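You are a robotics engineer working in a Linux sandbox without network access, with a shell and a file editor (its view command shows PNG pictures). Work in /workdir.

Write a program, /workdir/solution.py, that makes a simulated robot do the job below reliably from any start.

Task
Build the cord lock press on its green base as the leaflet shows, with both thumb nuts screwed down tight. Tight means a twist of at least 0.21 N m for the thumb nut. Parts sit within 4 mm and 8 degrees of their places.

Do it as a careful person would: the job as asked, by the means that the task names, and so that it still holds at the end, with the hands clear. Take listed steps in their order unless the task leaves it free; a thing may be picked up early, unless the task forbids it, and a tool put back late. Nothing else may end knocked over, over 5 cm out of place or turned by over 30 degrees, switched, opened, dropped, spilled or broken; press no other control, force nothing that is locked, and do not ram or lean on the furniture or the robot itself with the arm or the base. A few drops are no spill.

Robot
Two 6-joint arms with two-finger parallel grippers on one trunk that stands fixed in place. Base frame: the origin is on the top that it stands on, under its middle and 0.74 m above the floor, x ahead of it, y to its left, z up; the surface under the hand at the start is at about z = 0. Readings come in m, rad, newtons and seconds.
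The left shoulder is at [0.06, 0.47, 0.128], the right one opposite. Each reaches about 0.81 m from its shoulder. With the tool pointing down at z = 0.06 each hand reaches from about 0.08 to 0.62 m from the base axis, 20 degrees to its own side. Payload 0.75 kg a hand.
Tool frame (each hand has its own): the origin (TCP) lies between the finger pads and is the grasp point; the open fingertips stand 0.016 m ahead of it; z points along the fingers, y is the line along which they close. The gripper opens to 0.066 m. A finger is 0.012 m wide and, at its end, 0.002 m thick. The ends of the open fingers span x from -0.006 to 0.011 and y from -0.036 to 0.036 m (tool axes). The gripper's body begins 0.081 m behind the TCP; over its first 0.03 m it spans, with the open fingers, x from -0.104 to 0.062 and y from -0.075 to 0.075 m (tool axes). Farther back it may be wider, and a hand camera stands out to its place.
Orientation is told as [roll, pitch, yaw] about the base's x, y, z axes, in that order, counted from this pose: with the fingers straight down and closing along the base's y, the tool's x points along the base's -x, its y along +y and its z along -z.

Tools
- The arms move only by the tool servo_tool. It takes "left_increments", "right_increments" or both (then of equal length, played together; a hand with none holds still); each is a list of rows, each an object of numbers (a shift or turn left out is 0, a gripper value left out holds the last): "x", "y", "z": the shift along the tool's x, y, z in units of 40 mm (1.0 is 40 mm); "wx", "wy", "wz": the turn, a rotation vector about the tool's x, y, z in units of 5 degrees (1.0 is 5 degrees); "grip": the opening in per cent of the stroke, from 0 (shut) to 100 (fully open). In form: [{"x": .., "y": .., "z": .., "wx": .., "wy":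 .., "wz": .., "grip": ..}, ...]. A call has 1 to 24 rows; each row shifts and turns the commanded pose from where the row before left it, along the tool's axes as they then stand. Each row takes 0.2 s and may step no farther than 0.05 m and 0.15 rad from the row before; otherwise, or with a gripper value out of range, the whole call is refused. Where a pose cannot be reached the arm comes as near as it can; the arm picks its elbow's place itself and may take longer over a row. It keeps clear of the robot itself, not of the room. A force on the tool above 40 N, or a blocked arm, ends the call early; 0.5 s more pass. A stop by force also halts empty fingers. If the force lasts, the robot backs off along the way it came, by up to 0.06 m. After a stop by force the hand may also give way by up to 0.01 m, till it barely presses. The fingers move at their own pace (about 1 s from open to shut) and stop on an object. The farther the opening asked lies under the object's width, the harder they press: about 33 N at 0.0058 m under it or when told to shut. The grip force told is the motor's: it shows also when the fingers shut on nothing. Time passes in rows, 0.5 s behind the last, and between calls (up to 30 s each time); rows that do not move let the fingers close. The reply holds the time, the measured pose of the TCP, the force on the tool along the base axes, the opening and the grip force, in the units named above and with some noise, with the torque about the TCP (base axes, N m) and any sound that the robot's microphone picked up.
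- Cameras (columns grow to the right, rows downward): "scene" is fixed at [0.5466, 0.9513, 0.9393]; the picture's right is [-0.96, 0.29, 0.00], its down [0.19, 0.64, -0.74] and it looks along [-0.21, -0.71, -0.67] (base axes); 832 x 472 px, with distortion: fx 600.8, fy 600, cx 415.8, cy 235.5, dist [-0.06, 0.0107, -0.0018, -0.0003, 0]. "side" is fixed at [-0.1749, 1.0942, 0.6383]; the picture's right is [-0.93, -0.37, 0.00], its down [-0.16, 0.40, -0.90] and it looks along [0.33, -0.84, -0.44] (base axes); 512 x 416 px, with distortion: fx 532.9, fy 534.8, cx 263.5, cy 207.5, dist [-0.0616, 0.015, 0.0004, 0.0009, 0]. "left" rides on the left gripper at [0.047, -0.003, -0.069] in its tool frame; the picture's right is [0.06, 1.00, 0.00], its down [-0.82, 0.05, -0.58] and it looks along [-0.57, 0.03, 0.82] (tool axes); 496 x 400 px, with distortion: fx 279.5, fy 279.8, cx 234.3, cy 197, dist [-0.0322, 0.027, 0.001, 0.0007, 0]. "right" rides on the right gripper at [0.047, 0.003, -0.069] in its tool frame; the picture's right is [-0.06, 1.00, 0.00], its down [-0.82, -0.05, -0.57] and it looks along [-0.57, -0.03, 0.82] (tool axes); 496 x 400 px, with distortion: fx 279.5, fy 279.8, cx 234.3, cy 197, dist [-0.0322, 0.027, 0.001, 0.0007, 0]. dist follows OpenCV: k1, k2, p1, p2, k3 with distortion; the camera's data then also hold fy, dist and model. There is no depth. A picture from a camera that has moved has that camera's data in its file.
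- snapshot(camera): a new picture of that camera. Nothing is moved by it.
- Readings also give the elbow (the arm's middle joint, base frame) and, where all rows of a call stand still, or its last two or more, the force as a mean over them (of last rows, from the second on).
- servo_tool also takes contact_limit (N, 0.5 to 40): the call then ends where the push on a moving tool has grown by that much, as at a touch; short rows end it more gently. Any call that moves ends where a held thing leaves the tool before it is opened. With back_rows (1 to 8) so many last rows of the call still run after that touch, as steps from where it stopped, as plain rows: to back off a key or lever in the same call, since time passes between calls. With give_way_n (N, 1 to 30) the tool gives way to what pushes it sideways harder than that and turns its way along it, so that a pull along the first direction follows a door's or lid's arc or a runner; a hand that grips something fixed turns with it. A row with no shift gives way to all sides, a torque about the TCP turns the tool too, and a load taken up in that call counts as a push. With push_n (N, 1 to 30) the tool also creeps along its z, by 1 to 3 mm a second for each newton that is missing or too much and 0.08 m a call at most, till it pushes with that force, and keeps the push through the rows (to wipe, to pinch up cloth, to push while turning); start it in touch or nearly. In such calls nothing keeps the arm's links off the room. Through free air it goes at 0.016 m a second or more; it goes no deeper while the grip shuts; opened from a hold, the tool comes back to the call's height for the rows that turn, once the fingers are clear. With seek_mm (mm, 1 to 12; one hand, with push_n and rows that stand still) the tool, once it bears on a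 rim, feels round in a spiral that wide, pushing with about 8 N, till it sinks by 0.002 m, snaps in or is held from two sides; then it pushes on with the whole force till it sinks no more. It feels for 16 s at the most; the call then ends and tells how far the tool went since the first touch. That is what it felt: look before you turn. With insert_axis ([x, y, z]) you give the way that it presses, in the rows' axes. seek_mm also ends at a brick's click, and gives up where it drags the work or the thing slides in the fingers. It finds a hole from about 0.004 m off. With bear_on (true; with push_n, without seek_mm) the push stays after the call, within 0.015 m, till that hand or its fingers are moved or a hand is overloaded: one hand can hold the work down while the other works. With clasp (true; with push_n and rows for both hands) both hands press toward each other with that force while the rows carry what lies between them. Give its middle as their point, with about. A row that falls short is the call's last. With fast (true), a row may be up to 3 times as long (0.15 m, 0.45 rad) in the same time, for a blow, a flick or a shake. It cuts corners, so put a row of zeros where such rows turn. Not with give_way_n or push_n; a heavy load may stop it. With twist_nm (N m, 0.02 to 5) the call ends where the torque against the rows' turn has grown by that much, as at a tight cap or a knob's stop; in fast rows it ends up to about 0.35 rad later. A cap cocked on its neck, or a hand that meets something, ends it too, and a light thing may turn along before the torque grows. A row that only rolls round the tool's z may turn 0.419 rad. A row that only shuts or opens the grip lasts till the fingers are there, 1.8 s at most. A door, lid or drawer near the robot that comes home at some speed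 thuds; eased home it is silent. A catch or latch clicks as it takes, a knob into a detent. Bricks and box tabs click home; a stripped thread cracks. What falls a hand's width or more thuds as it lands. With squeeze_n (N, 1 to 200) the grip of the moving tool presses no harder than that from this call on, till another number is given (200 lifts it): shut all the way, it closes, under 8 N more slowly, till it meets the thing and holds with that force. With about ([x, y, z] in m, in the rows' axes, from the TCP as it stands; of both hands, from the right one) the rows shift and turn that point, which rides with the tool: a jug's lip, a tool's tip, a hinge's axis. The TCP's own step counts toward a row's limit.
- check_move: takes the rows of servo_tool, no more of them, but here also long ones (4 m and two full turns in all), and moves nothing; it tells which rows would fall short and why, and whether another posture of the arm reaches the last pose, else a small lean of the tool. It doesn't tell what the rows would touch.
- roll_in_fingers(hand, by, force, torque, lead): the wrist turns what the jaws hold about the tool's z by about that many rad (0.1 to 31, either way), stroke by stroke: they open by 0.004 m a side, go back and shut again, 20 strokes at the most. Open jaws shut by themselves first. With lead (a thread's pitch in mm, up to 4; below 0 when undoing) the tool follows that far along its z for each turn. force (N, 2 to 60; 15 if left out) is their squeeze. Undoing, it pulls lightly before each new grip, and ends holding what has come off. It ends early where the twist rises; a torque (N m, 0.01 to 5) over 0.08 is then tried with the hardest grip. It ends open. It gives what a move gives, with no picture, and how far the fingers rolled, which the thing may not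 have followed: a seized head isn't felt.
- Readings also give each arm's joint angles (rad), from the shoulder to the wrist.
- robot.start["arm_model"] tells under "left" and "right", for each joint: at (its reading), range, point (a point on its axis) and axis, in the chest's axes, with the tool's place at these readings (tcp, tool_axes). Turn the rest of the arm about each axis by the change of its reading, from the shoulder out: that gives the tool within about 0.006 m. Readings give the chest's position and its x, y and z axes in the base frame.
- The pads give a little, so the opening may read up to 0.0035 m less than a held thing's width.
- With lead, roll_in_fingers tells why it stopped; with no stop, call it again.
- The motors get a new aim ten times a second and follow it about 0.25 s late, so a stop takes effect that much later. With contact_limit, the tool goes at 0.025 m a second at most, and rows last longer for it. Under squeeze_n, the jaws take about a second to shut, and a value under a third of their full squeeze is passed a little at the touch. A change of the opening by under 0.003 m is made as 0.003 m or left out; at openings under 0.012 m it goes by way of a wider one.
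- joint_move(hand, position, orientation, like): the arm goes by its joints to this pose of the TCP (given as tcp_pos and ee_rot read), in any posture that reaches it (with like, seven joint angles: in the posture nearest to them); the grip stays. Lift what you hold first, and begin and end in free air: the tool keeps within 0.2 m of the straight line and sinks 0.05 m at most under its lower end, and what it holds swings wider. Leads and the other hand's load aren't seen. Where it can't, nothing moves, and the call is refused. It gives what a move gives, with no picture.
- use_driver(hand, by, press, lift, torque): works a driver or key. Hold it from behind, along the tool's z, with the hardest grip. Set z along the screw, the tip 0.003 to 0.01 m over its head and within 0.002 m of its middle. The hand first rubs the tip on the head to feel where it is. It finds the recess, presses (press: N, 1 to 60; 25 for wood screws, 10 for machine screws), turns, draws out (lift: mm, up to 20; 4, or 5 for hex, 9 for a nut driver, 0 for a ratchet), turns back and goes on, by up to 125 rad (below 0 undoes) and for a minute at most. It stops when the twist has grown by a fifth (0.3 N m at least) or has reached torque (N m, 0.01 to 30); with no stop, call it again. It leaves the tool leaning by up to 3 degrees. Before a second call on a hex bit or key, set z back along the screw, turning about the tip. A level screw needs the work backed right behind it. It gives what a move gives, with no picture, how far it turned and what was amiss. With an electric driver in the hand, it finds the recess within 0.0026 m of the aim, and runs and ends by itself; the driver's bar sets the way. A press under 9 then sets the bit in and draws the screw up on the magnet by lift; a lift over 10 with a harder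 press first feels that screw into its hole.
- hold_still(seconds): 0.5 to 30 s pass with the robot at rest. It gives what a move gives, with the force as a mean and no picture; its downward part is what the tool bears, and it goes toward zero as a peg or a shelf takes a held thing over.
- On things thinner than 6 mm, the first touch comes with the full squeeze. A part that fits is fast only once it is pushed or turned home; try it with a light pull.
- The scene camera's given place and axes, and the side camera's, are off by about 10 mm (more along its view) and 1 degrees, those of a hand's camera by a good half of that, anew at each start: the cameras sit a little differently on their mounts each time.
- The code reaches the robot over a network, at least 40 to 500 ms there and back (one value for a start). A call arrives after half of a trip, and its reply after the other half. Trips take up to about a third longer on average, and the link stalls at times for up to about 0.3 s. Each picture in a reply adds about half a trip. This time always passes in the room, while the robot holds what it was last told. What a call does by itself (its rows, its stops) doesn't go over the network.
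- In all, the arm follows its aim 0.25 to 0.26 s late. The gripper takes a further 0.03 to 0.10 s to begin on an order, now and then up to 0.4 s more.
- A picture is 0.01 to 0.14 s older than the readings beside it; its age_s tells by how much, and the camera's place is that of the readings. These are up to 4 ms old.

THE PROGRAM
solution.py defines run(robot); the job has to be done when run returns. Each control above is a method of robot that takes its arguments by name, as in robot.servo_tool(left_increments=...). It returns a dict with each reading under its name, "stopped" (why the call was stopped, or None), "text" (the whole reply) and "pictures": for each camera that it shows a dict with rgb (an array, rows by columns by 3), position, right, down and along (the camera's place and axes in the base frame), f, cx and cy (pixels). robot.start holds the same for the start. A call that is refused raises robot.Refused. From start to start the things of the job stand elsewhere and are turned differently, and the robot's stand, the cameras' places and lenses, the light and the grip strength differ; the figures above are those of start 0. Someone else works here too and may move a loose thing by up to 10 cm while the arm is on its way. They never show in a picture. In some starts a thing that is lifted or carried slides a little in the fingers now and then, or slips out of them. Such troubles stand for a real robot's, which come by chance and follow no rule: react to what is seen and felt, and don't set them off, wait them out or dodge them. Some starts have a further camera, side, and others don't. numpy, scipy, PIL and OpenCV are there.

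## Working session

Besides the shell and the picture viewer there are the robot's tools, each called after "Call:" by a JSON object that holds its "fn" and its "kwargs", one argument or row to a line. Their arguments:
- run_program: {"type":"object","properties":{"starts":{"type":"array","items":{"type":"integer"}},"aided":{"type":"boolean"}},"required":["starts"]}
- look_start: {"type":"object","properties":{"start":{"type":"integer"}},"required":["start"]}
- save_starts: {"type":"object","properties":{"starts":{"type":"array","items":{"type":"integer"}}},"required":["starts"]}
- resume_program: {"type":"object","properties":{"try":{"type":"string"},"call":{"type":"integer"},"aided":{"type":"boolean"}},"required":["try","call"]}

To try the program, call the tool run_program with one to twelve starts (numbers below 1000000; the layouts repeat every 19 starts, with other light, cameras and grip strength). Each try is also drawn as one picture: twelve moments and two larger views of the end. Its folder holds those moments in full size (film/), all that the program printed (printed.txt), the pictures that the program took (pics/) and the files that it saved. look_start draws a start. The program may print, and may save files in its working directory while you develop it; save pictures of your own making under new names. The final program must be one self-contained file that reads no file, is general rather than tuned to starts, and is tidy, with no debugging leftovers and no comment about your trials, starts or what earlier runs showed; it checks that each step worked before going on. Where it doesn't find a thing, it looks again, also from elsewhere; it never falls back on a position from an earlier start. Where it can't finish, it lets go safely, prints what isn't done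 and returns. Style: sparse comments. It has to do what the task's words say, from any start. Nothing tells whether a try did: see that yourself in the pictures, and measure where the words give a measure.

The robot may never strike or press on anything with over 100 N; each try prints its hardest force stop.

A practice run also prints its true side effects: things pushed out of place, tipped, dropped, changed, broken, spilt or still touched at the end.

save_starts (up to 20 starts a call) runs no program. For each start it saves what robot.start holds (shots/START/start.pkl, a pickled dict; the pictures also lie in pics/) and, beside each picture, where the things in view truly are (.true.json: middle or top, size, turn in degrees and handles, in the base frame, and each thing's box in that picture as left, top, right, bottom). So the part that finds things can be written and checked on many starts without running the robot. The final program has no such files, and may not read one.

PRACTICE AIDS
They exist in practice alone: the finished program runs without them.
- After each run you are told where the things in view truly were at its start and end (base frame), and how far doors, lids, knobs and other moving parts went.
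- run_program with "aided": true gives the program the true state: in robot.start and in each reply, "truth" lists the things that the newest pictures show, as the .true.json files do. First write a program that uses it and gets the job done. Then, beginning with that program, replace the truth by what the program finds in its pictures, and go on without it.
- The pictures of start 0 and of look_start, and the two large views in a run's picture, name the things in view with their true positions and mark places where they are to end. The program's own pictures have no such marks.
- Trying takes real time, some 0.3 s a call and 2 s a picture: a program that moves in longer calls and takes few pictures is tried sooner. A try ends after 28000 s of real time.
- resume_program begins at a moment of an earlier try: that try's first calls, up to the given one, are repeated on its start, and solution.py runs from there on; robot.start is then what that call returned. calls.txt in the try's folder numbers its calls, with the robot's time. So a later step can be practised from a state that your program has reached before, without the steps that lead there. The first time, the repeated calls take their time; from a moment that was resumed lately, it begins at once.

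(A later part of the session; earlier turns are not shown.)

```bash
cd /workdir && cat src/c_map.py src/d_find.py
```

```text
# ---------------------------------------------------------------- what is known of the room

def spread(*sigmas):
    return np.diag(np.square(sigmas))


def level_cov(kind, T, shift, rise=0.15 * MM):
    """Doubt about a thing that can only slide and turn on what it rests on, in its own frame."""
    turn = 0 if kind.round and rest_of(T) != LYING else shift / kind.size
    A = adjoint(inv(T) @ pose(middle_of(kind, T)))
    return A @ spread(shift, shift, rise, 1e-5, 1e-5, turn + 1e-5) @ A.T


@dataclass(eq=False)
class Thing:
    """local is the pose on the parent: the table (None), another thing or a hand's camera."""
    kind: Kind
    local: np.ndarray
    parent: object = None


class Map:
    """A Kalman filter over the arms' errors and the poses of the things."""
    SLACK = spread(*np.repeat([0.6 * MM, 0.0017], 3))

    def __init__(self):
        self.cov = np.zeros((0, 0))
        self.things = []
        self.offsets = {side: np.zeros(6) for side in SIDES}
        self.mount = {side: nominal_mount(side) for side in SIDES}
        self.slack = {side: np.zeros(6) for side in SIDES}
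        self.last_joints = {side: np.zeros(6) for side in SIDES}
        self.offset_slot = {side: self.grow(self.offset_cov(side)) for side in SIDES}
        at_tips = adjoint(inv(self.mount['left']) @ up(10 * MM))
        mount_cov = at_tips @ spread(0.3 * MM, 0.3 * MM, 0.6 * MM, .01, .005, .004) @ at_tips.T
        self.mount_slot = {side: self.grow(mount_cov) for side in SIDES}
        self.slack_slot = {side: self.grow(self.SLACK) for side in SIDES}
        self.first_cov = self.cov.copy()

    @staticmethod
    def offset_cov(side):
        """Joint readings may be degrees off, yet leave the fingertips within millimetres."""
        J = jacobian(side, inverse(side, tool_pose((0.3, -0.15 * SIDES[side], 0.2), 0)))[:3]
        return np.linalg.inv(np.linalg.inv(spread(.03, .02, .02, .07, .03, .05)) + J.T @ J / 0.008 ** 2)

    def grow(self, cov):
        n = len(self.cov)
        self.cov = np.pad(self.cov, (0, 6))
        self.cov[n:, n:] = cov
        return slice(n, n + 6)

    def slot(self, thing):
        start = len(self.cov) - 6 * (len(self.things) - self.things.index(thing))
        return slice(start, start + 6)

    def add(self, kind, T, cov):
        self.grow(cov)
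        self.things.append(Thing(kind, T))
        return self.things[-1]

    def forget(self, thing):
        slot = self.slot(thing)
        self.cov = np.delete(np.delete(self.cov, slot, 0), slot, 1)
        self.things.remove(thing)

    def attach(self, thing, parent, local, cov):
        thing.parent, thing.local, slot = parent, local, self.slot(thing)
        self.cov[slot] = self.cov[:, slot] = 0
        self.cov[slot, slot] = cov

    def loosen(self, thing, cov):
        self.cov[self.slot(thing), self.slot(thing)] += cov

    def reopen(self):
        """Gives up the filter's certainty, so that a wrong fit can be undone."""
        blocks = [self.cov[self.slot(thing), self.slot(thing)]
                  + (thing.parent is None) * level_cov(thing.kind, thing.local, 5 * MM) for thing in self.things]
        self.cov = block_diag(self.first_cov / 4, *blocks)

    def tool(self, side, joints):
        """The true tool pose at these joint readings."""
        return forward(side, joints + self.offsets[side]) @ step(self.slack[side])

    def joints(self, side, T):
        """The joint readings at which the tool is truly at T."""
        return inverse(side, T @ inv(step(self.slack[side]))) - self.offsets[side]

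    def where(self, thing):
        if isinstance(thing.parent, Thing):
            return self.where(thing.parent) @ thing.local
        return thing.local

    def in_view(self, thing, view):
        return thing.local if thing.parent == view.side else inv(view.camera) @ self.where(thing)

    def aim(self, view):
        view.camera = self.tool(view.side, view.joints) @ self.mount[view.side]

    def fade(self, side, keep):
        slot = self.slack_slot[side]
        self.slack[side] = self.slack[side] * keep
        self.cov[slot] *= keep
        self.cov[:, slot] *= keep
        self.cov[slot, slot] += (1 - keep ** 2) * self.SLACK

    def enter(self, view):
        """Begins work on a picture: the arm's small unmodelled error fades as its posture changes."""
        self.fade(view.side, 0.85 * np.exp(-norm(view.joints - self.last_joints[view.side]) / 0.6))
        self.last_joints[view.side] = view.joints
        view.block_fingers(self.mount[view.side])
        self.aim(view)

    def ready(self, views):
        """Sets up pictures from many postures for use side by side."""
        for side in SIDES:
            self.fade(side, 0.0)
        for view in views:
            view.block_fingers(self.mount[view.side])
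            self.aim(view)

    def refine(self, views):
        """Measures all things in all views, the most telling first."""
        def merit(view):
            matches = [self.match(thing, view) for thing in self.things if not thing.kind.round]
            return sum(m.length * m.edge_score ** 2 * max(m.colour_score, 0) for m in matches if m)

        for view in sorted(views, key=merit, reverse=True):
            self.enter(view)
            for thing in sorted(self.things, key=lambda thing: -thing.kind.size):
                self.measure(thing, view)
        self.ready(views)

    def sensitivity(self, thing, view):
        """How the errors of the filter's state move a thing in a view."""
        side = view.side
        H = np.zeros((6, len(self.cov)))
        H[:, self.slot(thing)] = np.eye(6)
        if thing.parent == side:
            return H
        if thing.parent is not None:
            H[:, self.slot(thing.parent)] = adjoint(inv(thing.local))
        by_camera = -adjoint(inv(self.in_view(thing, view)))
        by_tool = by_camera @ adjoint(inv(self.mount[side]))
        H[:, self.mount_slot[side]] = by_camera
        H[:, self.slack_slot[side]] = by_tool
        H[:, self.offset_slot[side]] = by_tool @ jacobian(side, view.joints + self.offsets[side])
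        return H

    def blockers(self, thing, view):
        """The other things near the line of sight, with their poses in the view."""
        sight = unit(self.in_view(thing, view)[:3, 3])
        others = [(other.kind, self.in_view(other, view)) for other in self.things
                  if other is not thing and (other.parent not in SIDES or other.parent == view.side)]
        return [(kind, T) for kind, T in others
                if norm(np.cross(T[:3, 3], sight)) < kind.size + thing.kind.size]

    def match(self, thing, view):
        H, T = self.sensitivity(thing, view), self.in_view(thing, view)
        return Fit(view, thing.kind, T, H @ self.cov @ H.T, self.blockers(thing, view)).run()

    def measure(self, thing, view, alone=False):
        """Refines the map, or the thing alone; True if it is seen, False if missing, None if hidden."""
        match = self.match(thing, view)
        if match is None:
            return None
        if match.edge_score < 0.45 or (match.colour_score < 0.3 and thing.parent not in SIDES):
            return False
        H = self.sensitivity(thing, view)
        PH = self.cov @ H.T
        prior = H @ PH
        frozen = np.full(len(PH), float(alone))
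        frozen[self.slot(thing)] = 0
        change = (1 - frozen) * (PH @ np.linalg.solve(prior + 1e-14 * np.eye(6), match.change))
        gain = PH @ np.linalg.solve(np.eye(6) + match.information @ prior, match.information) @ PH.T
        self.cov -= (1 - np.outer(frozen, frozen)) * (gain + gain.T) / 2
        for side in SIDES:
            self.offsets[side] = self.offsets[side] + change[self.offset_slot[side]]
            self.mount[side] = self.mount[side] @ step(change[self.mount_slot[side]])
            self.slack[side] = self.slack[side] + change[self.slack_slot[side]]
        for other in self.things:
            other.local = other.local @ step(change[self.slot(other)])
        if not alone:
            self.aim(view)
        return True


# ---------------------------------------------------------------- finding things

CELL = 1.5 * MM
GRID_ORIGIN, GRID_SHAPE = np.array([-0.03, -0.6]), (496, 768)


def from_above(view, image, level):
    """An image laid out on the plane z = level, and how well the view shows each cell."""
    cells = np.stack(np.mgrid[3.5:GRID_SHAPE[0]:8, 3.5:GRID_SHAPE[1]:8], -1)
    points = np.dstack([GRID_ORIGIN + cells * CELL, np.full(cells.shape[:2], level)])
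    seen = apply(inv(view.camera), points)
    steep = np.clip((view.camera[2, 3] - level) / norm(seen) - 0.45, 0, 1)
    coarse = np.dstack([view.pixels(seen), steep / norm(seen) ** 2 * (seen[..., 2] > 0.05)])
    fine = cv2.resize(coarse.astype(np.float32), GRID_SHAPE[::-1])
    return sample(image, fine[..., :2]), sample(view.free, fine[..., :2]) * fine[..., 2]


def balanced(inside, outside):
    return (inside / inside.sum() - outside / outside.sum()).astype(np.float32)


def kernel_axes(reach, yaw=0.0):
    x, y = np.mgrid[-int(reach / CELL):int(reach / CELL) + 1, -int(reach / CELL):int(reach / CELL) + 1] * CELL
    return x * np.cos(yaw) + y * np.sin(yaw), y * np.cos(yaw) - x * np.sin(yaw)


def evidence(view, kind, fallen):
    """How much each cell looks like a kind (of long kinds: like a piece of it) in one view."""
    body, r = kind.body, np.hypot(*kernel_axes(0.03))
    if kind is DRAWING:
        return from_above(view, view.mask('green') + view.mask('brown'), DRAWING_POSE[2, 3])
    level = 14 * MM if fallen else 0.4 * body.low + 0.6 * body.high if kind.colour else body.high
    image, weight = from_above(view, view.mask(kind.colour) if kind.colour else view.light, level)

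    def contrast(inside, outside):
        return cv2.filter2D(image, -1, balanced(inside, outside))

    if kind.colour and not kind.round:
        return image, weight
    if kind.colour:
        response = contrast(r < 0.85 * body.rx, r > body.rx + 9 * MM)
    elif fallen:
        small, large = (cv2.morphologyEx(image, cv2.MORPH_OPEN, disc(d / CELL)) for d in (0.012, 0.042))
        response = np.clip((small - np.maximum(large, -0.05)) / 0.3, 0, 1)
    else:
        bore = kind.shape[-1].rx
        response = contrast((r > bore + MM / 2) & (r < bore + 3 * MM), (r > bore / 2) & (r < bore - MM / 2))
        if kind is NEST:
            wall = contrast((r > bore) & (r < body.rx), (r > body.rx + MM) & (r < body.rx + 5 * MM))
            response = np.minimum(response, 2 * wall)
        response = np.clip(response / 0.35, 0, 1)
    return response, cv2.erode(weight, np.ones((13, 13), np.uint8))


def overview(layers):
    total, weights = 0.0, 0.5
    for image, weight in layers:
        total, weights = total + image * weight, weights + weight
    return total / weights


def cell_of(place):
    return tuple(((place - GRID_ORIGIN) / CELL).round().astype(int).tolist())


def uncovered(things, margin):
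    """Which cells lie farther than a margin from the things on the table, and before the leaflet."""
    bare = np.ones(GRID_SHAPE, np.float32)
    for thing in things:
        if thing.kind is DRAWING:
            corners = apply(thing.local @ inv(DRAWING_POSE), [(-1, 0, 0), (0.1, 0, 0), (0.1, 1, 0), (-1, 1, 0)])
            cv2.fillConvexPoly(bare, np.array([cell_of(corner[:2])[::-1] for corner in corners]), 0)
        elif thing.parent is None:
            spine, radius = footprint(thing.kind, thing.local)
            for place in spine:
                cv2.circle(bare, cell_of(place)[::-1], int((radius + margin) / CELL), 0, -1)
    return bare


def lures(views, kind, parts):
    """Where something on the table looks like a kind, standing or fallen, but is none of the parts."""
    bare = uncovered(parts, 15 * MM)
    scores = (overview(evidence(view, kind, fallen) for view in views) * bare for fallen in (False, True))
    return [cv2.dilate(np.maximum(score, 0), np.ones((7, 7), np.uint8)).astype(np.float16) for score in scores]


def hints(views, kind, most, known=(), fallen=False, lure=0.0):
    """Poses beside the known things at which a kind may stand, the likeliest first."""
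    score = overview(evidence(view, kind, fallen) for view in views) - lure
    score = blur(score * uncovered(known, 2 * MM), 2.0 if fallen else 0.1)
    yaws, body = np.zeros(GRID_SHAPE), kind.body
    if not kind.round:
        layer, score = score, np.full(GRID_SHAPE, -1.0)
        for yaw in np.arange(-180, 0, 2 if kind is PLATE else 5) * DEG:
            x, y = np.abs(kernel_axes(body.rx + 0.02, yaw))
            if kind is PLATE:
                inside = np.any([np.hypot(x - s.x, y) < 2.5 * MM for s in kind.shape[1:]], 0)
            else:
                inside = (x < body.rx) & (y < body.ry)
            around = (x < body.rx + 0.015) & (y < body.ry + 0.015) & ~inside
            response = cv2.filter2D(layer, -1, balanced(inside, around))
            yaws[response > score] = yaw
            score = np.maximum(score, response)
    found = []
    for _ in range(most):
        cell = np.unravel_index(score.argmax(), GRID_SHAPE)
        if score[cell] < 0.12:
            break
        T = flat(*(GRID_ORIGIN + np.array(cell) * CELL), yaws[cell])
        found.append(T @ DRAWING_POSE if kind is DRAWING else T)
        cv2.circle(score, (int(cell[1]), int(cell[0])), int((body.ry + 0.01) / CELL), -1, -1)
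    return found


def guess_cov(kind, T, shift):
    if kind is DRAWING:
        return level_cov(kind, T, 2 * shift, 2 * MM) + spread(0, 0, 0, 0.01, 0, 0)
    return level_cov(kind, T, shift)


def best_views(views, point, count):
    def shows(view):
        seen = apply(inv(view.camera), [point])
        return seen[0, 2] > 0.03 and sample(view.free, view.pixels(seen))[0] == 1

    return sorted(filter(shows, views), key=lambda v: norm(v.camera[:3, 3] - point - (0, 0, 0.1)))[:count]


def rate(world, views, thing):
    """How well the best placed views agree with the map on a thing, and how much edge that explains."""
    top = apply(world.where(thing), (0, 0, thing.kind.body.high))
    matches = [m for m in (world.match(thing, view) for view in best_views(views, top, 6)) if m]
    scores = sorted(m.edge_score * min(1, 0.5 + m.colour_score) for m in matches)
    if not scores:
        return 0.0, 0.0
    return np.mean(scores[len(scores) // 3:]), np.mean([m.support for m in matches])


def try_guess(world, views, kind, T, shift):
    """Fits a thing to the views without changing the map; gives its support, rating and pose."""
    thing = world.add(kind, T, guess_cov(kind, T, shift))
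    for view in best_views(views, middle_of(kind, T), 5):
        world.measure(thing, view, alone=True)
    score, support = rate(world, views, thing)
    world.forget(thing)
    return support, score, thing.local


def locate_base(world, views, base):
    """Sets the base, with what it carries, where the views show it; false if they do not."""
    before, rated = base.local, []
    for T in [before] + hints(views, BASE, 2):
        T = T if T[:3, 0] @ before[:3, 0] > 0 else T @ flat(0, 0, np.pi)
        world.attach(base, None, T, guess_cov(BASE, T, 8 * MM))
        rated.append((rate(world, views, base)[0], T))
    debug('base', [round(r[0], 2) for r in rated])
    score, T = best(rated)
    world.attach(base, None, T if score > 0.55 else before, guess_cov(BASE, T, 8 * MM))
    return score > 0.55


def footprint(kind, T):
    """Points along a thing's middle line, and its half width."""
    body = kind.body
    axis, reach = (T[:3, 2], kind.height / 2) if kind.round else (T[:3, 0], body.rx)
    along = np.linspace(-1, 1, 15) * max(reach - body.ry, 0)
    return (middle_of(kind, T) + np.outer(along, axis))[:, :2], body.ry


def overlap(kind, T, other, B):
    (a, ra), (b, rb) = footprint(kind, T), footprint(other, B)
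    return norm(a[:, None] - b).min() < 0.65 * (ra + rb)


def best_guess(world, views, kind, place, fallen):
    """The rating and pose of a kind near a place; if it may have fallen, in whichever way it rests."""
    ways = [np.eye(4)]
    if fallen:
        yaws = np.arange(0, 180 if kind in REVERSIBLE else 360, 20) * DEG
        ways += [flat(0, 0, yaw) @ resting(kind, LYING) for yaw in yaws]
        ways += [resting(kind, INVERTED)] * (kind not in REVERSIBLE)
    options = [try_guess(world, views, kind, place @ way, (4 if fallen else 2.5) * MM) for way in ways]
    debug('rated', kind, place, options)
    top = max(score for _, score, _ in options)
    return best(option for option in options if option[1] > top - 0.15)[1:]


def lacking(world, kind):
    return kind.count - sum(thing.kind is kind for thing in world.things)


def candidates(world, views, scenery, fallen):
    """Ratings and poses of what may be the things that the map lacks, the best first."""
    rated = []
    for kind in (kind for kind in PARTS + (HOLDER, DRAWING) if lacking(world, kind)):
        lure, tried, toppled = scenery.get(kind, (0.0, 0.0)), [], fallen and kind.round
        places = hints(views, kind, 8, world.things, True, lure[1]) if toppled else []
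        for T in places + hints(views, kind, 2 * kind.count + 2, world.things, False, lure[0]):
            if all(norm(T[:2, 3] - place) > 8 * MM for place in tried):
                tried.append(T[:2, 3])
                suspicion = 0.2 * min(2 * float(lure[1][cell_of(T[:2, 3])]), 1) if kind in scenery else 0
                score, T = best_guess(world, views, kind, T, toppled)
                rated.append((score - suspicion, suspicion, T, kind))
    return sorted(rated, key=lambda r: -r[0])


def convincing(kind, score):
    return score > (0.5 if kind is SPRING else 0.62)


def find_clutter(world, views):
    """Places where something dark or coloured stands that is none of the known things."""
    odd = overview(from_above(view, view.mask('not table'), 12 * MM) for view in views)
    cells = np.argwhere(blur(odd, 1.5)[::4, ::4] > 0.7) * 4
    places = GRID_ORIGIN + cells * CELL
    for thing in world.things:
        spine, radius = footprint(thing.kind, thing.local)
        places = places[norm(places[:, None] - spine).min(1) > 1.4 * radius + 6 * MM]
    return places
```

```bash
cd /workdir && cat src/b_vision.py
```

```text
# ---------------------------------------------------------------- the things

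@dataclass(frozen=True)
class Solid:
    form: str
    x: float
    rx: float
    ry: float
    low: float
    high: float


def box(length, width, low, high):
    return Solid('box', 0.0, length * MM / 2, width * MM / 2, low * MM, high * MM)


def rods(places, radius, low, high, form='rod'):
    return [Solid(form, x * MM, radius * MM, radius * MM, low * MM, high * MM) for x in places]


def holes(places, radius, low, high):
    return rods(places, radius, low, high, 'hole')


@dataclass(frozen=True, eq=False)
class Kind:
    """The first solid of a shape is the body that has the colour and is gripped."""
    name: str
    colour: str
    count: int
    shape: list

    @property
    def body(self):
        return self.shape[0]

    @property
    def round(self):
        return self.body.form == 'rod'

    @property
    def solids(self):
        return [s for s in self.shape if s.form != 'hole']

    @property
    def height(self):
        return max(s.high for s in self.shape)

    @property
    def size(self):
        return np.hypot(self.body.rx, self.height)


POSTS, POCKETS = (-72, 72), (-36, 0, 36)
BASE = Kind('base', 'green', 1, [box(190, 80, 0, 22), *rods(POSTS, 6, 22, 120.5),
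                                 *rods(POSTS, 4, 120.5, 133.5), *holes(POCKETS, 14.25, 14, 22)])
NEST = Kind('nest', '', 3, [*rods([0], 12.9, 0, 26), *holes([0], 9.6, 3, 26)])
COLLAR = Kind('collar', 'black', 2, [*rods([0], 12, 0, 20), *holes([0], 6.8, 0, 20)])
SPRING = Kind('spring', 'red', 2, rods([0], 10.8, 0, 44))
PLATE = Kind('plate', '', 1, [box(180, 34, 1, 10.8), *holes(POSTS, 7.25, 1, 10.8),
                              *holes(POCKETS, 6.1, 1, 10.8)])
PUNCH = Kind('punch', 'brass', 3, [*rods([0], 8.9, 28, 38), *rods([0], 4.45, 0, 28)])
BAR = Kind('bar', 'brown', 1, [box(180, 34, 0, 14), *holes(POSTS, 6.65, 0, 14)])
NUT = Kind('nut', 'brass', 2, [*rods([0], 13.6, 3.8, 14), *rods([0], 7.9, 0, 3.8), *holes([0], 4.4, 0, 14)])
HOLDER = Kind('holder', 'tan', 1, [box(140, 32, 0, 24)])
DRAWING = Kind('drawing on the leaflet', 'green', 1, [box(157, 66, -0.1, 0)])
DRAWING_POSE = pose((0, 0, 54 * MM), rot(61 * DEG, 0, 0))
PARTS = (BAR, PLATE, SPRING, NEST, COLLAR, PUNCH, NUT)
REVERSIBLE = (COLLAR, SPRING)
UPRIGHT, LYING, INVERTED = range(3)


def resting(kind, rest):
    """The pose of a part that rests on the table in one of the three ways."""
    if rest == UPRIGHT:
        return np.eye(4)
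    lean = np.pi if rest == INVERTED else (81 if kind is PUNCH else 90) * DEG
    lowest = min(z * np.cos(lean) - s.rx * np.sin(lean) for s in kind.solids for z in (s.low, s.high))
    return pose((-kind.height / 2 * np.sin(lean), 0, -lowest), rot(0, lean, 0))


def rest_of(T):
    return int(T[2, 2] < 0.7) + int(T[2, 2] < -0.7)


def middle_of(kind, T):
    return apply(T, (0, 0, kind.height / 2))


def outline(shape, eye):
    """Points along the edges of a shape, with the piece of edge that each stands for."""
    points, pieces = [], []

    def line(a, b, n):
        a, b = np.array(a), np.array(b)
        points.append(a + (b - a) * (np.arange(n)[:, None] + 0.5) / n)
        pieces.append(np.tile((b - a) / n, (n, 1)))

    for s in shape:
        if s.form == 'box':
            corners = [(s.rx, s.ry), (-s.rx, s.ry), (-s.rx, -s.ry), (s.rx, -s.ry)]
            for i, (a, b) in enumerate(zip(corners, corners[1:] + corners[:1])):
                line((*a, s.low), (*a, s.high), 3)
                for z in (s.low, s.high):
                    line((*a, z), (*b, z), 12 if i % 2 else 36)
            continue
        n = 32 if s.rx > 8 * MM else 20
        angle = (np.arange(n) + 0.5) * 2 * np.pi / n
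        cos, sin = s.rx * np.cos(angle), s.rx * np.sin(angle)
        for z in (s.low, s.high):
            points.append(np.c_[s.x + cos, sin, np.full(n, z)])
            pieces.append(np.c_[-sin, cos, np.zeros(n)] * 2 * np.pi / n)
        if s.form == 'rod':
            dx, dy = eye[0] - s.x, eye[1]
            half = np.arccos(s.rx / max(np.hypot(dx, dy), 1.01 * s.rx))
            for a in np.arctan2(dy, dx) + np.array([-half, half]):
                rim = (s.x + s.rx * np.cos(a), s.rx * np.sin(a))
                line((*rim, s.low), (*rim, s.high), int(4 + (s.high - s.low) / (5 * MM)))
    return np.vstack(points), np.vstack(pieces)


def hidden(shape, eye, points, skin=0.2 * MM):
    """Which points the shape, thinner by skin, hides from the eye."""
    ray = eye - points
    ray = np.where(np.abs(ray) < 1e-9, 1e-9, ray)

    def slab(axis, low, high):
        a, b = (low - points[:, axis]) / ray[:, axis], (high - points[:, axis]) / ray[:, axis]
        return np.minimum(a, b), np.maximum(a, b)

    def tube(x, radius):
        o, d = points[:, :2] - (x, 0), ray[:, :2]
        a, b = (d * d).sum(1), (o * d).sum(1)
        square = b * b - a * ((o * o).sum(1) - radius ** 2)
        root = np.sqrt(np.maximum(square, 0))
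        return np.where(square > 0, (-b - root) / a, 9), np.where(square > 0, (root - b) / a, -9)

    def span(s, by):
        if s.form == 'box':
            parts = [slab(0, by - s.rx, s.rx - by), slab(1, by - s.ry, s.ry - by)]
        else:
            parts = [tube(s.x, s.rx - by)]
        enter, leave = zip(*parts, slab(2, s.low + by, s.high - by))
        return np.maximum(np.max(enter, 0), 0), np.minimum(np.min(leave, 0), 1)

    bores = [span(s, -abs(skin)) for s in shape if s.form == 'hole']
    result = np.zeros(len(points), bool)
    for s in shape:
        if s.form != 'hole':
            enter, leave = span(s, skin)
            hit = leave > enter
            for a, b in bores:
                hit &= (a > enter) | (b < leave)
            result |= hit
    return result


# ---------------------------------------------------------------- pictures

FINGER_HULLS = MM * np.array([
    [(-6, 0, 17), (6, 0, 17), (6, 3, 17), (26, 0, -47), (24, 22, -45), (-12, 0, -30),
     (-12, 20, -50), (20, 0, -60)],
    [(x, y, z) for x, z in ((24, -45), (31, -54), (20, -62), (-5, -55)) for y in (0, 45)]])


def nominal_mount(side):
    s = SIDES[side]
    return pose((0.047, 0.0028 * s, -0.0688), square_up(
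        [(-0.06 * s, 0.9982, 0), (-0.8168, -0.049 * s, -0.5748), (-0.5738, -0.0344 * s, 0.8183)]))


def sample(image, uv):
    grid = uv.astype(np.float32).reshape(len(uv), -1, 2)
    values = cv2.remap(image, grid[..., 0], grid[..., 1], cv2.INTER_LINEAR,
                       borderMode=cv2.BORDER_REPLICATE)
    return values.reshape(uv.shape[:-1] + image.shape[2:])


def blur(image, sigma):
    return cv2.GaussianBlur(image.astype(np.float32), (0, 0), sigma)


def disc(diameter):
    return cv2.getStructuringElement(cv2.MORPH_ELLIPSE, (int(diameter) | 1,) * 2)


class View:
    """A hand camera's picture and what can be read from it."""

    def __init__(self, side, picture, joints, opening):
        self.side, self.joints, self.opening, self.rgb = side, joints, opening, picture['rgb']
        self.size = np.array(self.rgb.shape[1::-1])
        self.focal = np.array([picture['f'], picture.get('fy', picture['f'])])
        self.centre = np.array([picture['cx'], picture['cy']])
        self.dist = picture.get('dist', np.zeros(5))
        self.camera = forward(side, joints) @ nominal_mount(side)
        self.free = np.ones(self.rgb.shape[:2], np.float32)

    def pixels(self, points):
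        xy = np.clip(points[..., :2] / np.maximum(points[..., 2:], 1e-4), -1.6, 1.6)
        x, y, r = xy[..., 0], xy[..., 1], (xy ** 2).sum(-1)
        k1, k2, p1, p2, k3 = self.dist
        g = 1 + r * (k1 + r * (k2 + r * k3))
        bent = np.stack([x * g + 2 * p1 * x * y + p2 * (r + 2 * x * x),
                         y * g + 2 * p2 * x * y + p1 * (r + 2 * y * y)], -1)
        return bent * self.focal + self.centre

    def motion(self, T, points):
        """Pixels of points that ride on pose T, and how a small change of T moves them."""
        seen = apply(T, points)
        uv = self.pixels(seen)
        shift = np.stack([self.pixels(seen + 1e-5 * axis) - uv for axis in T[:3, :3].T], -1) / 1e-5
        return uv, np.concatenate([shift, np.cross(points[:, None], shift)], -1)

    def block_fingers(self, mount):
        self.free[:] = 1
        for sign in (-1, 1):
            for hull in FINGER_HULLS:
                p = apply(inv(mount), (hull + (0, self.opening / 2, 0)) * (1, sign, 1))
                uv = p[:, :2] / np.maximum(p[:, 2:], 3 * MM) * self.focal + self.centre
                cv2.fillConvexPoly(self.free, cv2.convexHull(uv.astype(np.int32)), 0)
        self.free[[0, -1]] = self.free[:, [0, -1]] = 0
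        self.free = cv2.erode(self.free, np.ones((5, 5), np.uint8))

    @cached_property
    def layers(self):
        """Lightness and colour masks, from log ratios to the table's grey."""
        log = np.log(blur(self.rgb, 0.8) + 4)
        tones = np.stack([log[..., 0] - log[..., 1], log[..., 1] - log[..., 2], log.mean(2)])
        grey = (np.abs(tones[0] - 0.05) < 0.2) & (np.abs(tones[1] - 0.03) < 0.2) & (tones[2] > 4.1)
        red, yellow, light = tones - np.median(tones[:, grey] if grey.any() else tones[:, 0], 1)[:, None, None]
        masks = {
            'green': (red < -0.15) & (yellow > 0.05),
            'red': (red > 0.5) & (yellow < 0.25),
            'brass': (yellow > 0.42 - 0.5 * np.clip(light, 0, 0.4)) & (red > -0.12) & (red < 0.35 + 0.35 * yellow),
            'brown': (red > 0.25) & (red < 0.7) & (yellow > 0.1) & (yellow < 0.5),
            'tan': (red > 0.1) & (red < 0.4) & (yellow > 0.2) & (yellow < 0.6),
            'black': (light < -0.8) & (np.abs(red) < 0.3) & (np.abs(yellow) < 0.3),
            'not table': (light < -0.7) | (np.abs(red) > 0.2) | (np.abs(yellow) > 0.2)}
        return light.astype(np.float16), {name: np.packbits(mask) for name, mask in masks.items()}

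    @property
    def light(self):
        return self.layers[0].astype(np.float32)

    @lru_cache(12)
    def mask(self, colour):
        return blur(np.unpackbits(self.layers[1][colour], count=self.free.size).reshape(self.free.shape), 0.8)

    @lru_cache(7)
    def linear(self):
        return cv2.LUT(self.rgb, np.linspace(0, 1, 256, dtype=np.float32) ** 2.2)

    @lru_cache(7)
    def edges(self):
        """The products of the picture's gradients: uu, uv and vv."""
        smooth = np.log(blur(self.rgb, 1.0) + 30)
        du, dv = (cv2.Sobel(smooth, cv2.CV_32F, *order, scale=1 / 8) for order in ((1, 0), (0, 1)))
        tensor = blur(np.stack([(du * du).sum(2), (du * dv).sum(2), (dv * dv).sum(2)], -1), 0.7)
        return tensor / (tensor[..., :1] + tensor[..., 2:] + 0.035 ** 2)


def search(image, uv, normals, reach):
    """Offset along each normal to the likeliest edge, and its strength in grey levels."""
    along = np.arange(-reach - 1.5, reach + 1.6, 0.5)
    across = normals[:, None, ::-1] * (-1, 1) * np.array([-1.2, 0, 1.2])[:, None]
    profile = sample(image, uv[:, None, None] + along[:, None, None] * normals[:, None, None]
                     + across[:, None]).mean(2)
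    slope = norm(profile[:, 3:-1] + profile[:, 4:] - profile[:, 1:-3] - profile[:, :-4])
    slope *= 39 / (profile.mean((1, 2))[:, None] + 1e-3) ** 0.55
    along, middle = along[3:-3], slope[:, 1:-1]
    peaks = (middle >= slope[:, :-2]) & (middle > slope[:, 2:])
    merit = peaks * np.sqrt(middle) * np.exp(-(along / reach) ** 2)
    rows, best = np.arange(len(uv)), merit.argmax(1)
    a, b, c = (slope[rows, best + i] for i in range(3))
    offset = along[best] + np.clip(0.25 * (a - c) / np.minimum(a - 2 * b + c, -1e-6), -0.5, 0.5)
    return offset, b * peaks.any(1)


@dataclass
class Match:
    """A correction to a pose, what the picture tells about it, and how well things agree."""
    change: np.ndarray
    information: np.ndarray
    edge_score: float
    colour_score: float
    length: float

    @property
    def support(self):
        return self.length * (3 * self.edge_score - 2)


class Fit:
    """Fits a kind's model to one view, from pose T in the camera frame with covariance cov."""

    def __init__(self, view, kind, T, cov, blockers=()):
        self.view, self.kind, self.T, self.cov, self.blockers = view, kind, T, cov, blockers

    def clear(self, T, points):
        seen = apply(T, points)
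        ok = (seen[:, 2] > 0.02) & (sample(self.view.free, self.view.pixels(seen)) > 0.9)
        for kind, B in self.blockers:
            back = inv(B)
            ok &= ~hidden(kind.shape, back[:3, 3], apply(back, seen), -0.5 * MM)
        return ok

    def contour(self, T):
        """Visible edge points with their normals in the picture and the pixels they span."""
        eye = inv(T)[:3, 3]
        points, pieces = outline(self.kind.shape, eye)
        if self.kind is SPRING:
            side = unit(np.cross(pieces, points - eye)) * MM
            a, b = (hidden(self.kind.shape, eye, eye + 3 * (points + s - eye), 0) for s in (side, -side))
            ok = a != b
        else:
            ok = ~hidden(self.kind.shape, eye, points)
        ok &= self.clear(T, points)
        points, pieces = points[ok], pieces[ok]
        run = (self.view.pixels(apply(T, points + 0.01 * pieces)) - self.view.pixels(apply(T, points))) * 100
        return points, unit(run)[:, ::-1] * (-1, 1), norm(run)

    def halo(self, T):
        """Points within and around the body's silhouette, weighted to tell its colour from the rest."""
        body = self.kind.body
        points = outline([body], inv(T)[:3, 3])[0]
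        uv = self.view.pixels(apply(T, points)).astype(np.float32)
        loop = cv2.convexHull(uv, returnPoints=False)[:, 0]
        loop = np.r_[loop, loop[0]]
        way = np.r_[0, np.cumsum(norm(np.diff(uv[loop], axis=0)))]
        rim = np.stack([np.interp(np.linspace(0, way[-1], 32, endpoint=False), way, c)
                        for c in points[loop].T], 1)
        middle = np.array([0, 0, (body.low + body.high) / 2])
        scales = np.repeat([0.6, 0.87, 1.15, 1.45], len(rim))
        points = middle + scales[:, None] * (np.tile(rim, (4, 1)) - middle)
        ok = self.clear(T, points)
        inside, outside = ok & (scales < 1), ok & (scales > 1)
        weights = inside / max(inside.sum(), 8) - outside / max(outside.sum(), 8)
        return points[ok], weights[ok]

    def colours(self, T):
        """The colour's mask; for a spring, with the gaps between its coils filled."""
        mask = self.view.mask(self.kind.colour)
        if self.kind is not SPRING:
            return mask
        size = np.clip(9 * MM * self.view.focal[0] / max(T[2, 3], 0.05), 3, 31)
        return blur(cv2.morphologyEx((mask > 0.35).astype(np.uint8), cv2.MORPH_CLOSE, disc(size)), 1.0)

    def coarse(self, points, normals, spans):
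        """Draws poses from the prior and narrows down on those that suit edges and colour."""
        thin = slice(None, None, len(points) // 90 + 1)
        uv, moves = self.view.motion(self.T, points[thin])
        nu, nv = normals[thin].T
        edge_weights = np.c_[nu * nu, 2 * nu * nv, nv * nv] * (spans[thin] / spans[thin].sum())[:, None]
        if self.kind.colour:
            halo, halo_weights = self.halo(self.T)
            mask = self.colours(self.T)
        root = np.linalg.cholesky(self.cov + 1e-12 * np.eye(6))
        mean, spread = np.zeros(6), np.eye(6)
        noise = np.random.default_rng(0).normal(size=(1500, 6))
        for _ in range(4):
            draws = mean + noise @ spread.T
            changes = draws @ root.T
            score = -0.012 * (draws ** 2).sum(1)
            if self.kind is not SPRING:
                at = uv + np.tensordot(changes, moves, (1, 2))
                score += (sample(self.view.edges(), at) * sample(self.view.free, at)[..., None]
                          * edge_weights).sum((1, 2))
            if self.kind.colour and len(halo):
                halo_uv, halo_moves = self.view.motion(self.T, halo)
                at = halo_uv + np.tensordot(changes, halo_moves, (1, 2))
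                score += (sample(mask, at) - 0.5) * sample(self.view.free, at) @ halo_weights
            best = draws[np.argsort(-score)[:30]]
            mean, apart = best[:3].mean(0), best - best[0]
            spread = np.linalg.cholesky(0.6 * apart.T @ apart / len(best) + 1e-4 * np.eye(6))
        return root @ best[0]

    def run(self):
        view, change = self.view, np.zeros(6)
        points, normals, spans = self.contour(self.T)
        if len(points) < 8 or spans.sum() < 20:
            return None
        moves = view.motion(self.T, points)[1]
        if np.einsum('nij,jk,nik->n', moves, self.cov, moves).mean() > 1.3 ** 2:
            change = self.coarse(points, normals, spans)
        mask = self.colours(self.T) if self.kind.colour else None
        image = mask[..., None] if self.kind is SPRING else view.linear()
        for reach in (3.5, 2.5, 2.0):
            T = self.T @ step(change)
            points, normals, spans = self.contour(T)
            if len(points) < 8:
                return None
            uv, moves = view.motion(T, points)
            offsets, strength = search(image, uv, normals, reach)
            slopes = np.einsum('ni,nij->nj', normals, moves)
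            shares = np.minimum(spans / 5, 1)
            trust = shares * np.clip(strength / 8 - 0.25, 0, 1) * min(1, 50 / shares.sum())
            sigma = (0.3 if self.kind is not SPRING else 0.6) * reach
            wanted = offsets + slopes @ change
            for _ in range(3):
                misses = wanted - slopes @ change
                weighted = slopes.T * trust / (sigma ** 2 + misses ** 2)
                information = weighted @ slopes
                change = self.cov @ np.linalg.solve(np.eye(6) + information @ self.cov, weighted @ wanted)
        agrees = (np.abs(wanted - slopes @ change) < 1.7 * sigma) & (strength > 3.5)
        colour_score = 1.0
        if self.kind.colour:
            halo, halo_weights = self.halo(T)
            colour_score -= halo_weights[halo_weights > 0].sum()
            if len(halo):
                colour_score += sample(mask, view.pixels(apply(T, halo))) @ halo_weights
        return Match(change, information, agrees @ spans / spans.sum(), colour_score, spans.sum())


def finger_lines(opening):
    """Points and directions along the fingers' edges, in the tool frame."""
    lines = MM * np.array([[(-3.2, 0, 14.5), (-10.6, 0, -29.5)], [(-1.8, 0, 16.5), (2.6, 0, 16.5)],
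                           [(8.3, 1.4, 14.5), (17.4, 19.6, -29.5)]]) + (0, opening / 2 + 0.7 * MM, 0)
    points, runs = [], []
    for sign in (-1, 1):
        for (a, b), n in zip(lines * (1, sign, 1), (24, 6, 24)):
            points.append(a + (b - a) * np.linspace(0, 1, n)[:, None])
            runs.append(np.tile(unit(b - a), (n, 1)))
    return np.vstack(points), np.vstack(runs)


def finger_corners(views):
    """The fingers' foremost corners: what stays dark in most pictures taken wide open."""
    light = np.percentile([view.light for view in views], 65, axis=0)
    dark = cv2.morphologyEx((light < -0.5).astype(np.uint8), cv2.MORPH_OPEN, np.ones((3, 3), np.uint8))
    _, labels, stats, _ = cv2.connectedComponentsWithStats(dark)
    uv = np.argwhere((dark > 0) & (stats[labels, cv2.CC_STAT_AREA] > 3000))[:, ::-1]
    halves = [uv[sign * (uv[:, 0] - views[0].centre[0]) > 0] for sign in (-1, 1)]
    return np.array([half[np.argmin(sign * half[:, 0] + 1.5 * half[:, 1])]
                     for sign, half in zip((-1, 1), halves)])


def fit_fingers(views, mount):
    """The camera's place on its hand, from where its pictures show the fingers."""
    prior = np.diag(np.array([4 * MM, 4 * MM, 8 * MM, 0.008, 0.008, 0.008]) ** -2.0)
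    wide = [view for view in views if view.opening > 0.06]
    corners, change = finger_corners(wide), np.zeros(6)
    tips = np.array([(7 * MM, sign * (wide[0].opening / 2 + MM), 16.5 * MM) for sign in (-1, 1)])
    for _ in range(4):
        T = inv(mount @ step(change))
        uv, moves = wide[0].motion(T, tips)
        slopes = -moves.reshape(4, 6) @ adjoint(inv(T))
        change = np.linalg.solve(prior + slopes.T @ slopes, slopes.T @ ((corners - uv).ravel() + slopes @ change))
    for reach in (12, 8, 5, 3, 2, 2):
        slopes, wanted = [], []
        T = inv(mount @ step(change))
        for view in views:
            points, runs = finger_lines(view.opening)
            uv, moves = view.motion(T, points)
            normals = unit(view.pixels(apply(T, points + runs * 1e-4)) - uv)[:, ::-1] * (-1, 1)
            offsets, strength = search(view.linear(), uv, normals, reach)
            ok = (strength > 12) & (uv > 5).all(1) & (uv < view.size - 5).all(1)
            slopes.append(-np.einsum('ni,nij->nj', normals, moves)[ok] @ adjoint(inv(T)))
            wanted.append(offsets[ok] + slopes[-1] @ change)
        slopes, wanted = np.vstack(slopes), np.concatenate(wanted)
        for _ in range(4):
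            weighted = slopes.T * 0.1 / ((reach / 4) ** 2 + (wanted - slopes @ change) ** 2)
            change = np.linalg.solve(prior + weighted @ slopes, weighted @ wanted)
    debug('fingers', len(wanted), np.percentile(np.abs(wanted - slopes @ change), [50, 90]))
    return mount @ step(change)
```

```bash
cd /workdir/dev && cat ed.py && cat x6.py | head -50 && cat ../dev/res.sh
```

```text
def sub(f,a,b,n=1):
    f='/workdir/src/'+f; s=open(f).read(); assert s.count(a)==n,(f,a,s.count(a)); open(f,'w').write(s.replace(a,b))
def between(f,a,b,new):
    f='/workdir/src/'+f; s=open(f).read(); i=s.index(a); j=s.index(b,i) if b else len(s); open(f,'w').write(s[:i]+new+s[j:])
A,B,C,D,E_,F,G='a_geom.py b_vision.py c_map.py d_find.py e_arm.py f_room.py g_job.py'.split()
MAXT=9
def run(robot):
    job=dev_job(robot); rng=np.random.default_rng(int(abs(robot.start['left_tcp_pos'][0]+robot.start['right_tcp_pos'][1])*1e6))
    try:
        job.survey(); debug('checkpoint',job)
        kinds=list(rng.permutation([NEST,COLLAR,SPRING,PUNCH,NUT]))[:4]
        for k in kinds:
            thing=rng.choice(job.all_of(k)); hold=grasp(k)
            sc,side,turn=best((s,side,h) for side in SIDES for s,h in [job.best_pick(side,k,thing.local,hold,job.obstacles(thing))])
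            if sc<.3: continue
            try:
                job.pick(side,thing,turn,hold); arm=job.arms[side]
                T=job.tool(side); h=rng.uniform(0,.06); a=rng.uniform(0,7); tl=rng.choice([0,.3,.5,.7])
                A=up(h)@T@pose(axes=rot(0,-tl,0)); B=pose((.04*np.cos(a),.04*np.sin(a),.01))@A
                if joint_room(inverse(side,A))<0 or joint_room(inverse(side,B))<0: A=T; B=up(.03)@T
                job.travel(side,A); arm.move([job.world.joints(side,B)],width(k)+.02,pace=.4); say('DROP',k.name,A[:3,3],tl)
            except Trouble as e: say('TROUBLE',e)
            job.world.forget(thing)
        debug('checkpoint',job)
        job.build()
    except Exception: say(traceback.format_exc())
    say('END',sum(bool(s.part) for s in job.seats),[s.tight for s in job.seats[-2:]],'troubles',len(TROUBLES),'t=%.0f real=%.0f cpu=%.0f'%(job.link.state['clock'],time.time()-T0,time.process_time()))
    TAP[0].save()
#!/bin/sh
# res.sh try call [script]
cd /workdir; echo "RESUME='/workdir/runs/$1/ck/$2.pkl'" > dev/_r.py; dev/build.sh src/y_tools.py dev/rec.py dev/hooks.py dev/_r.py ${3:-dev/x3.py}
```

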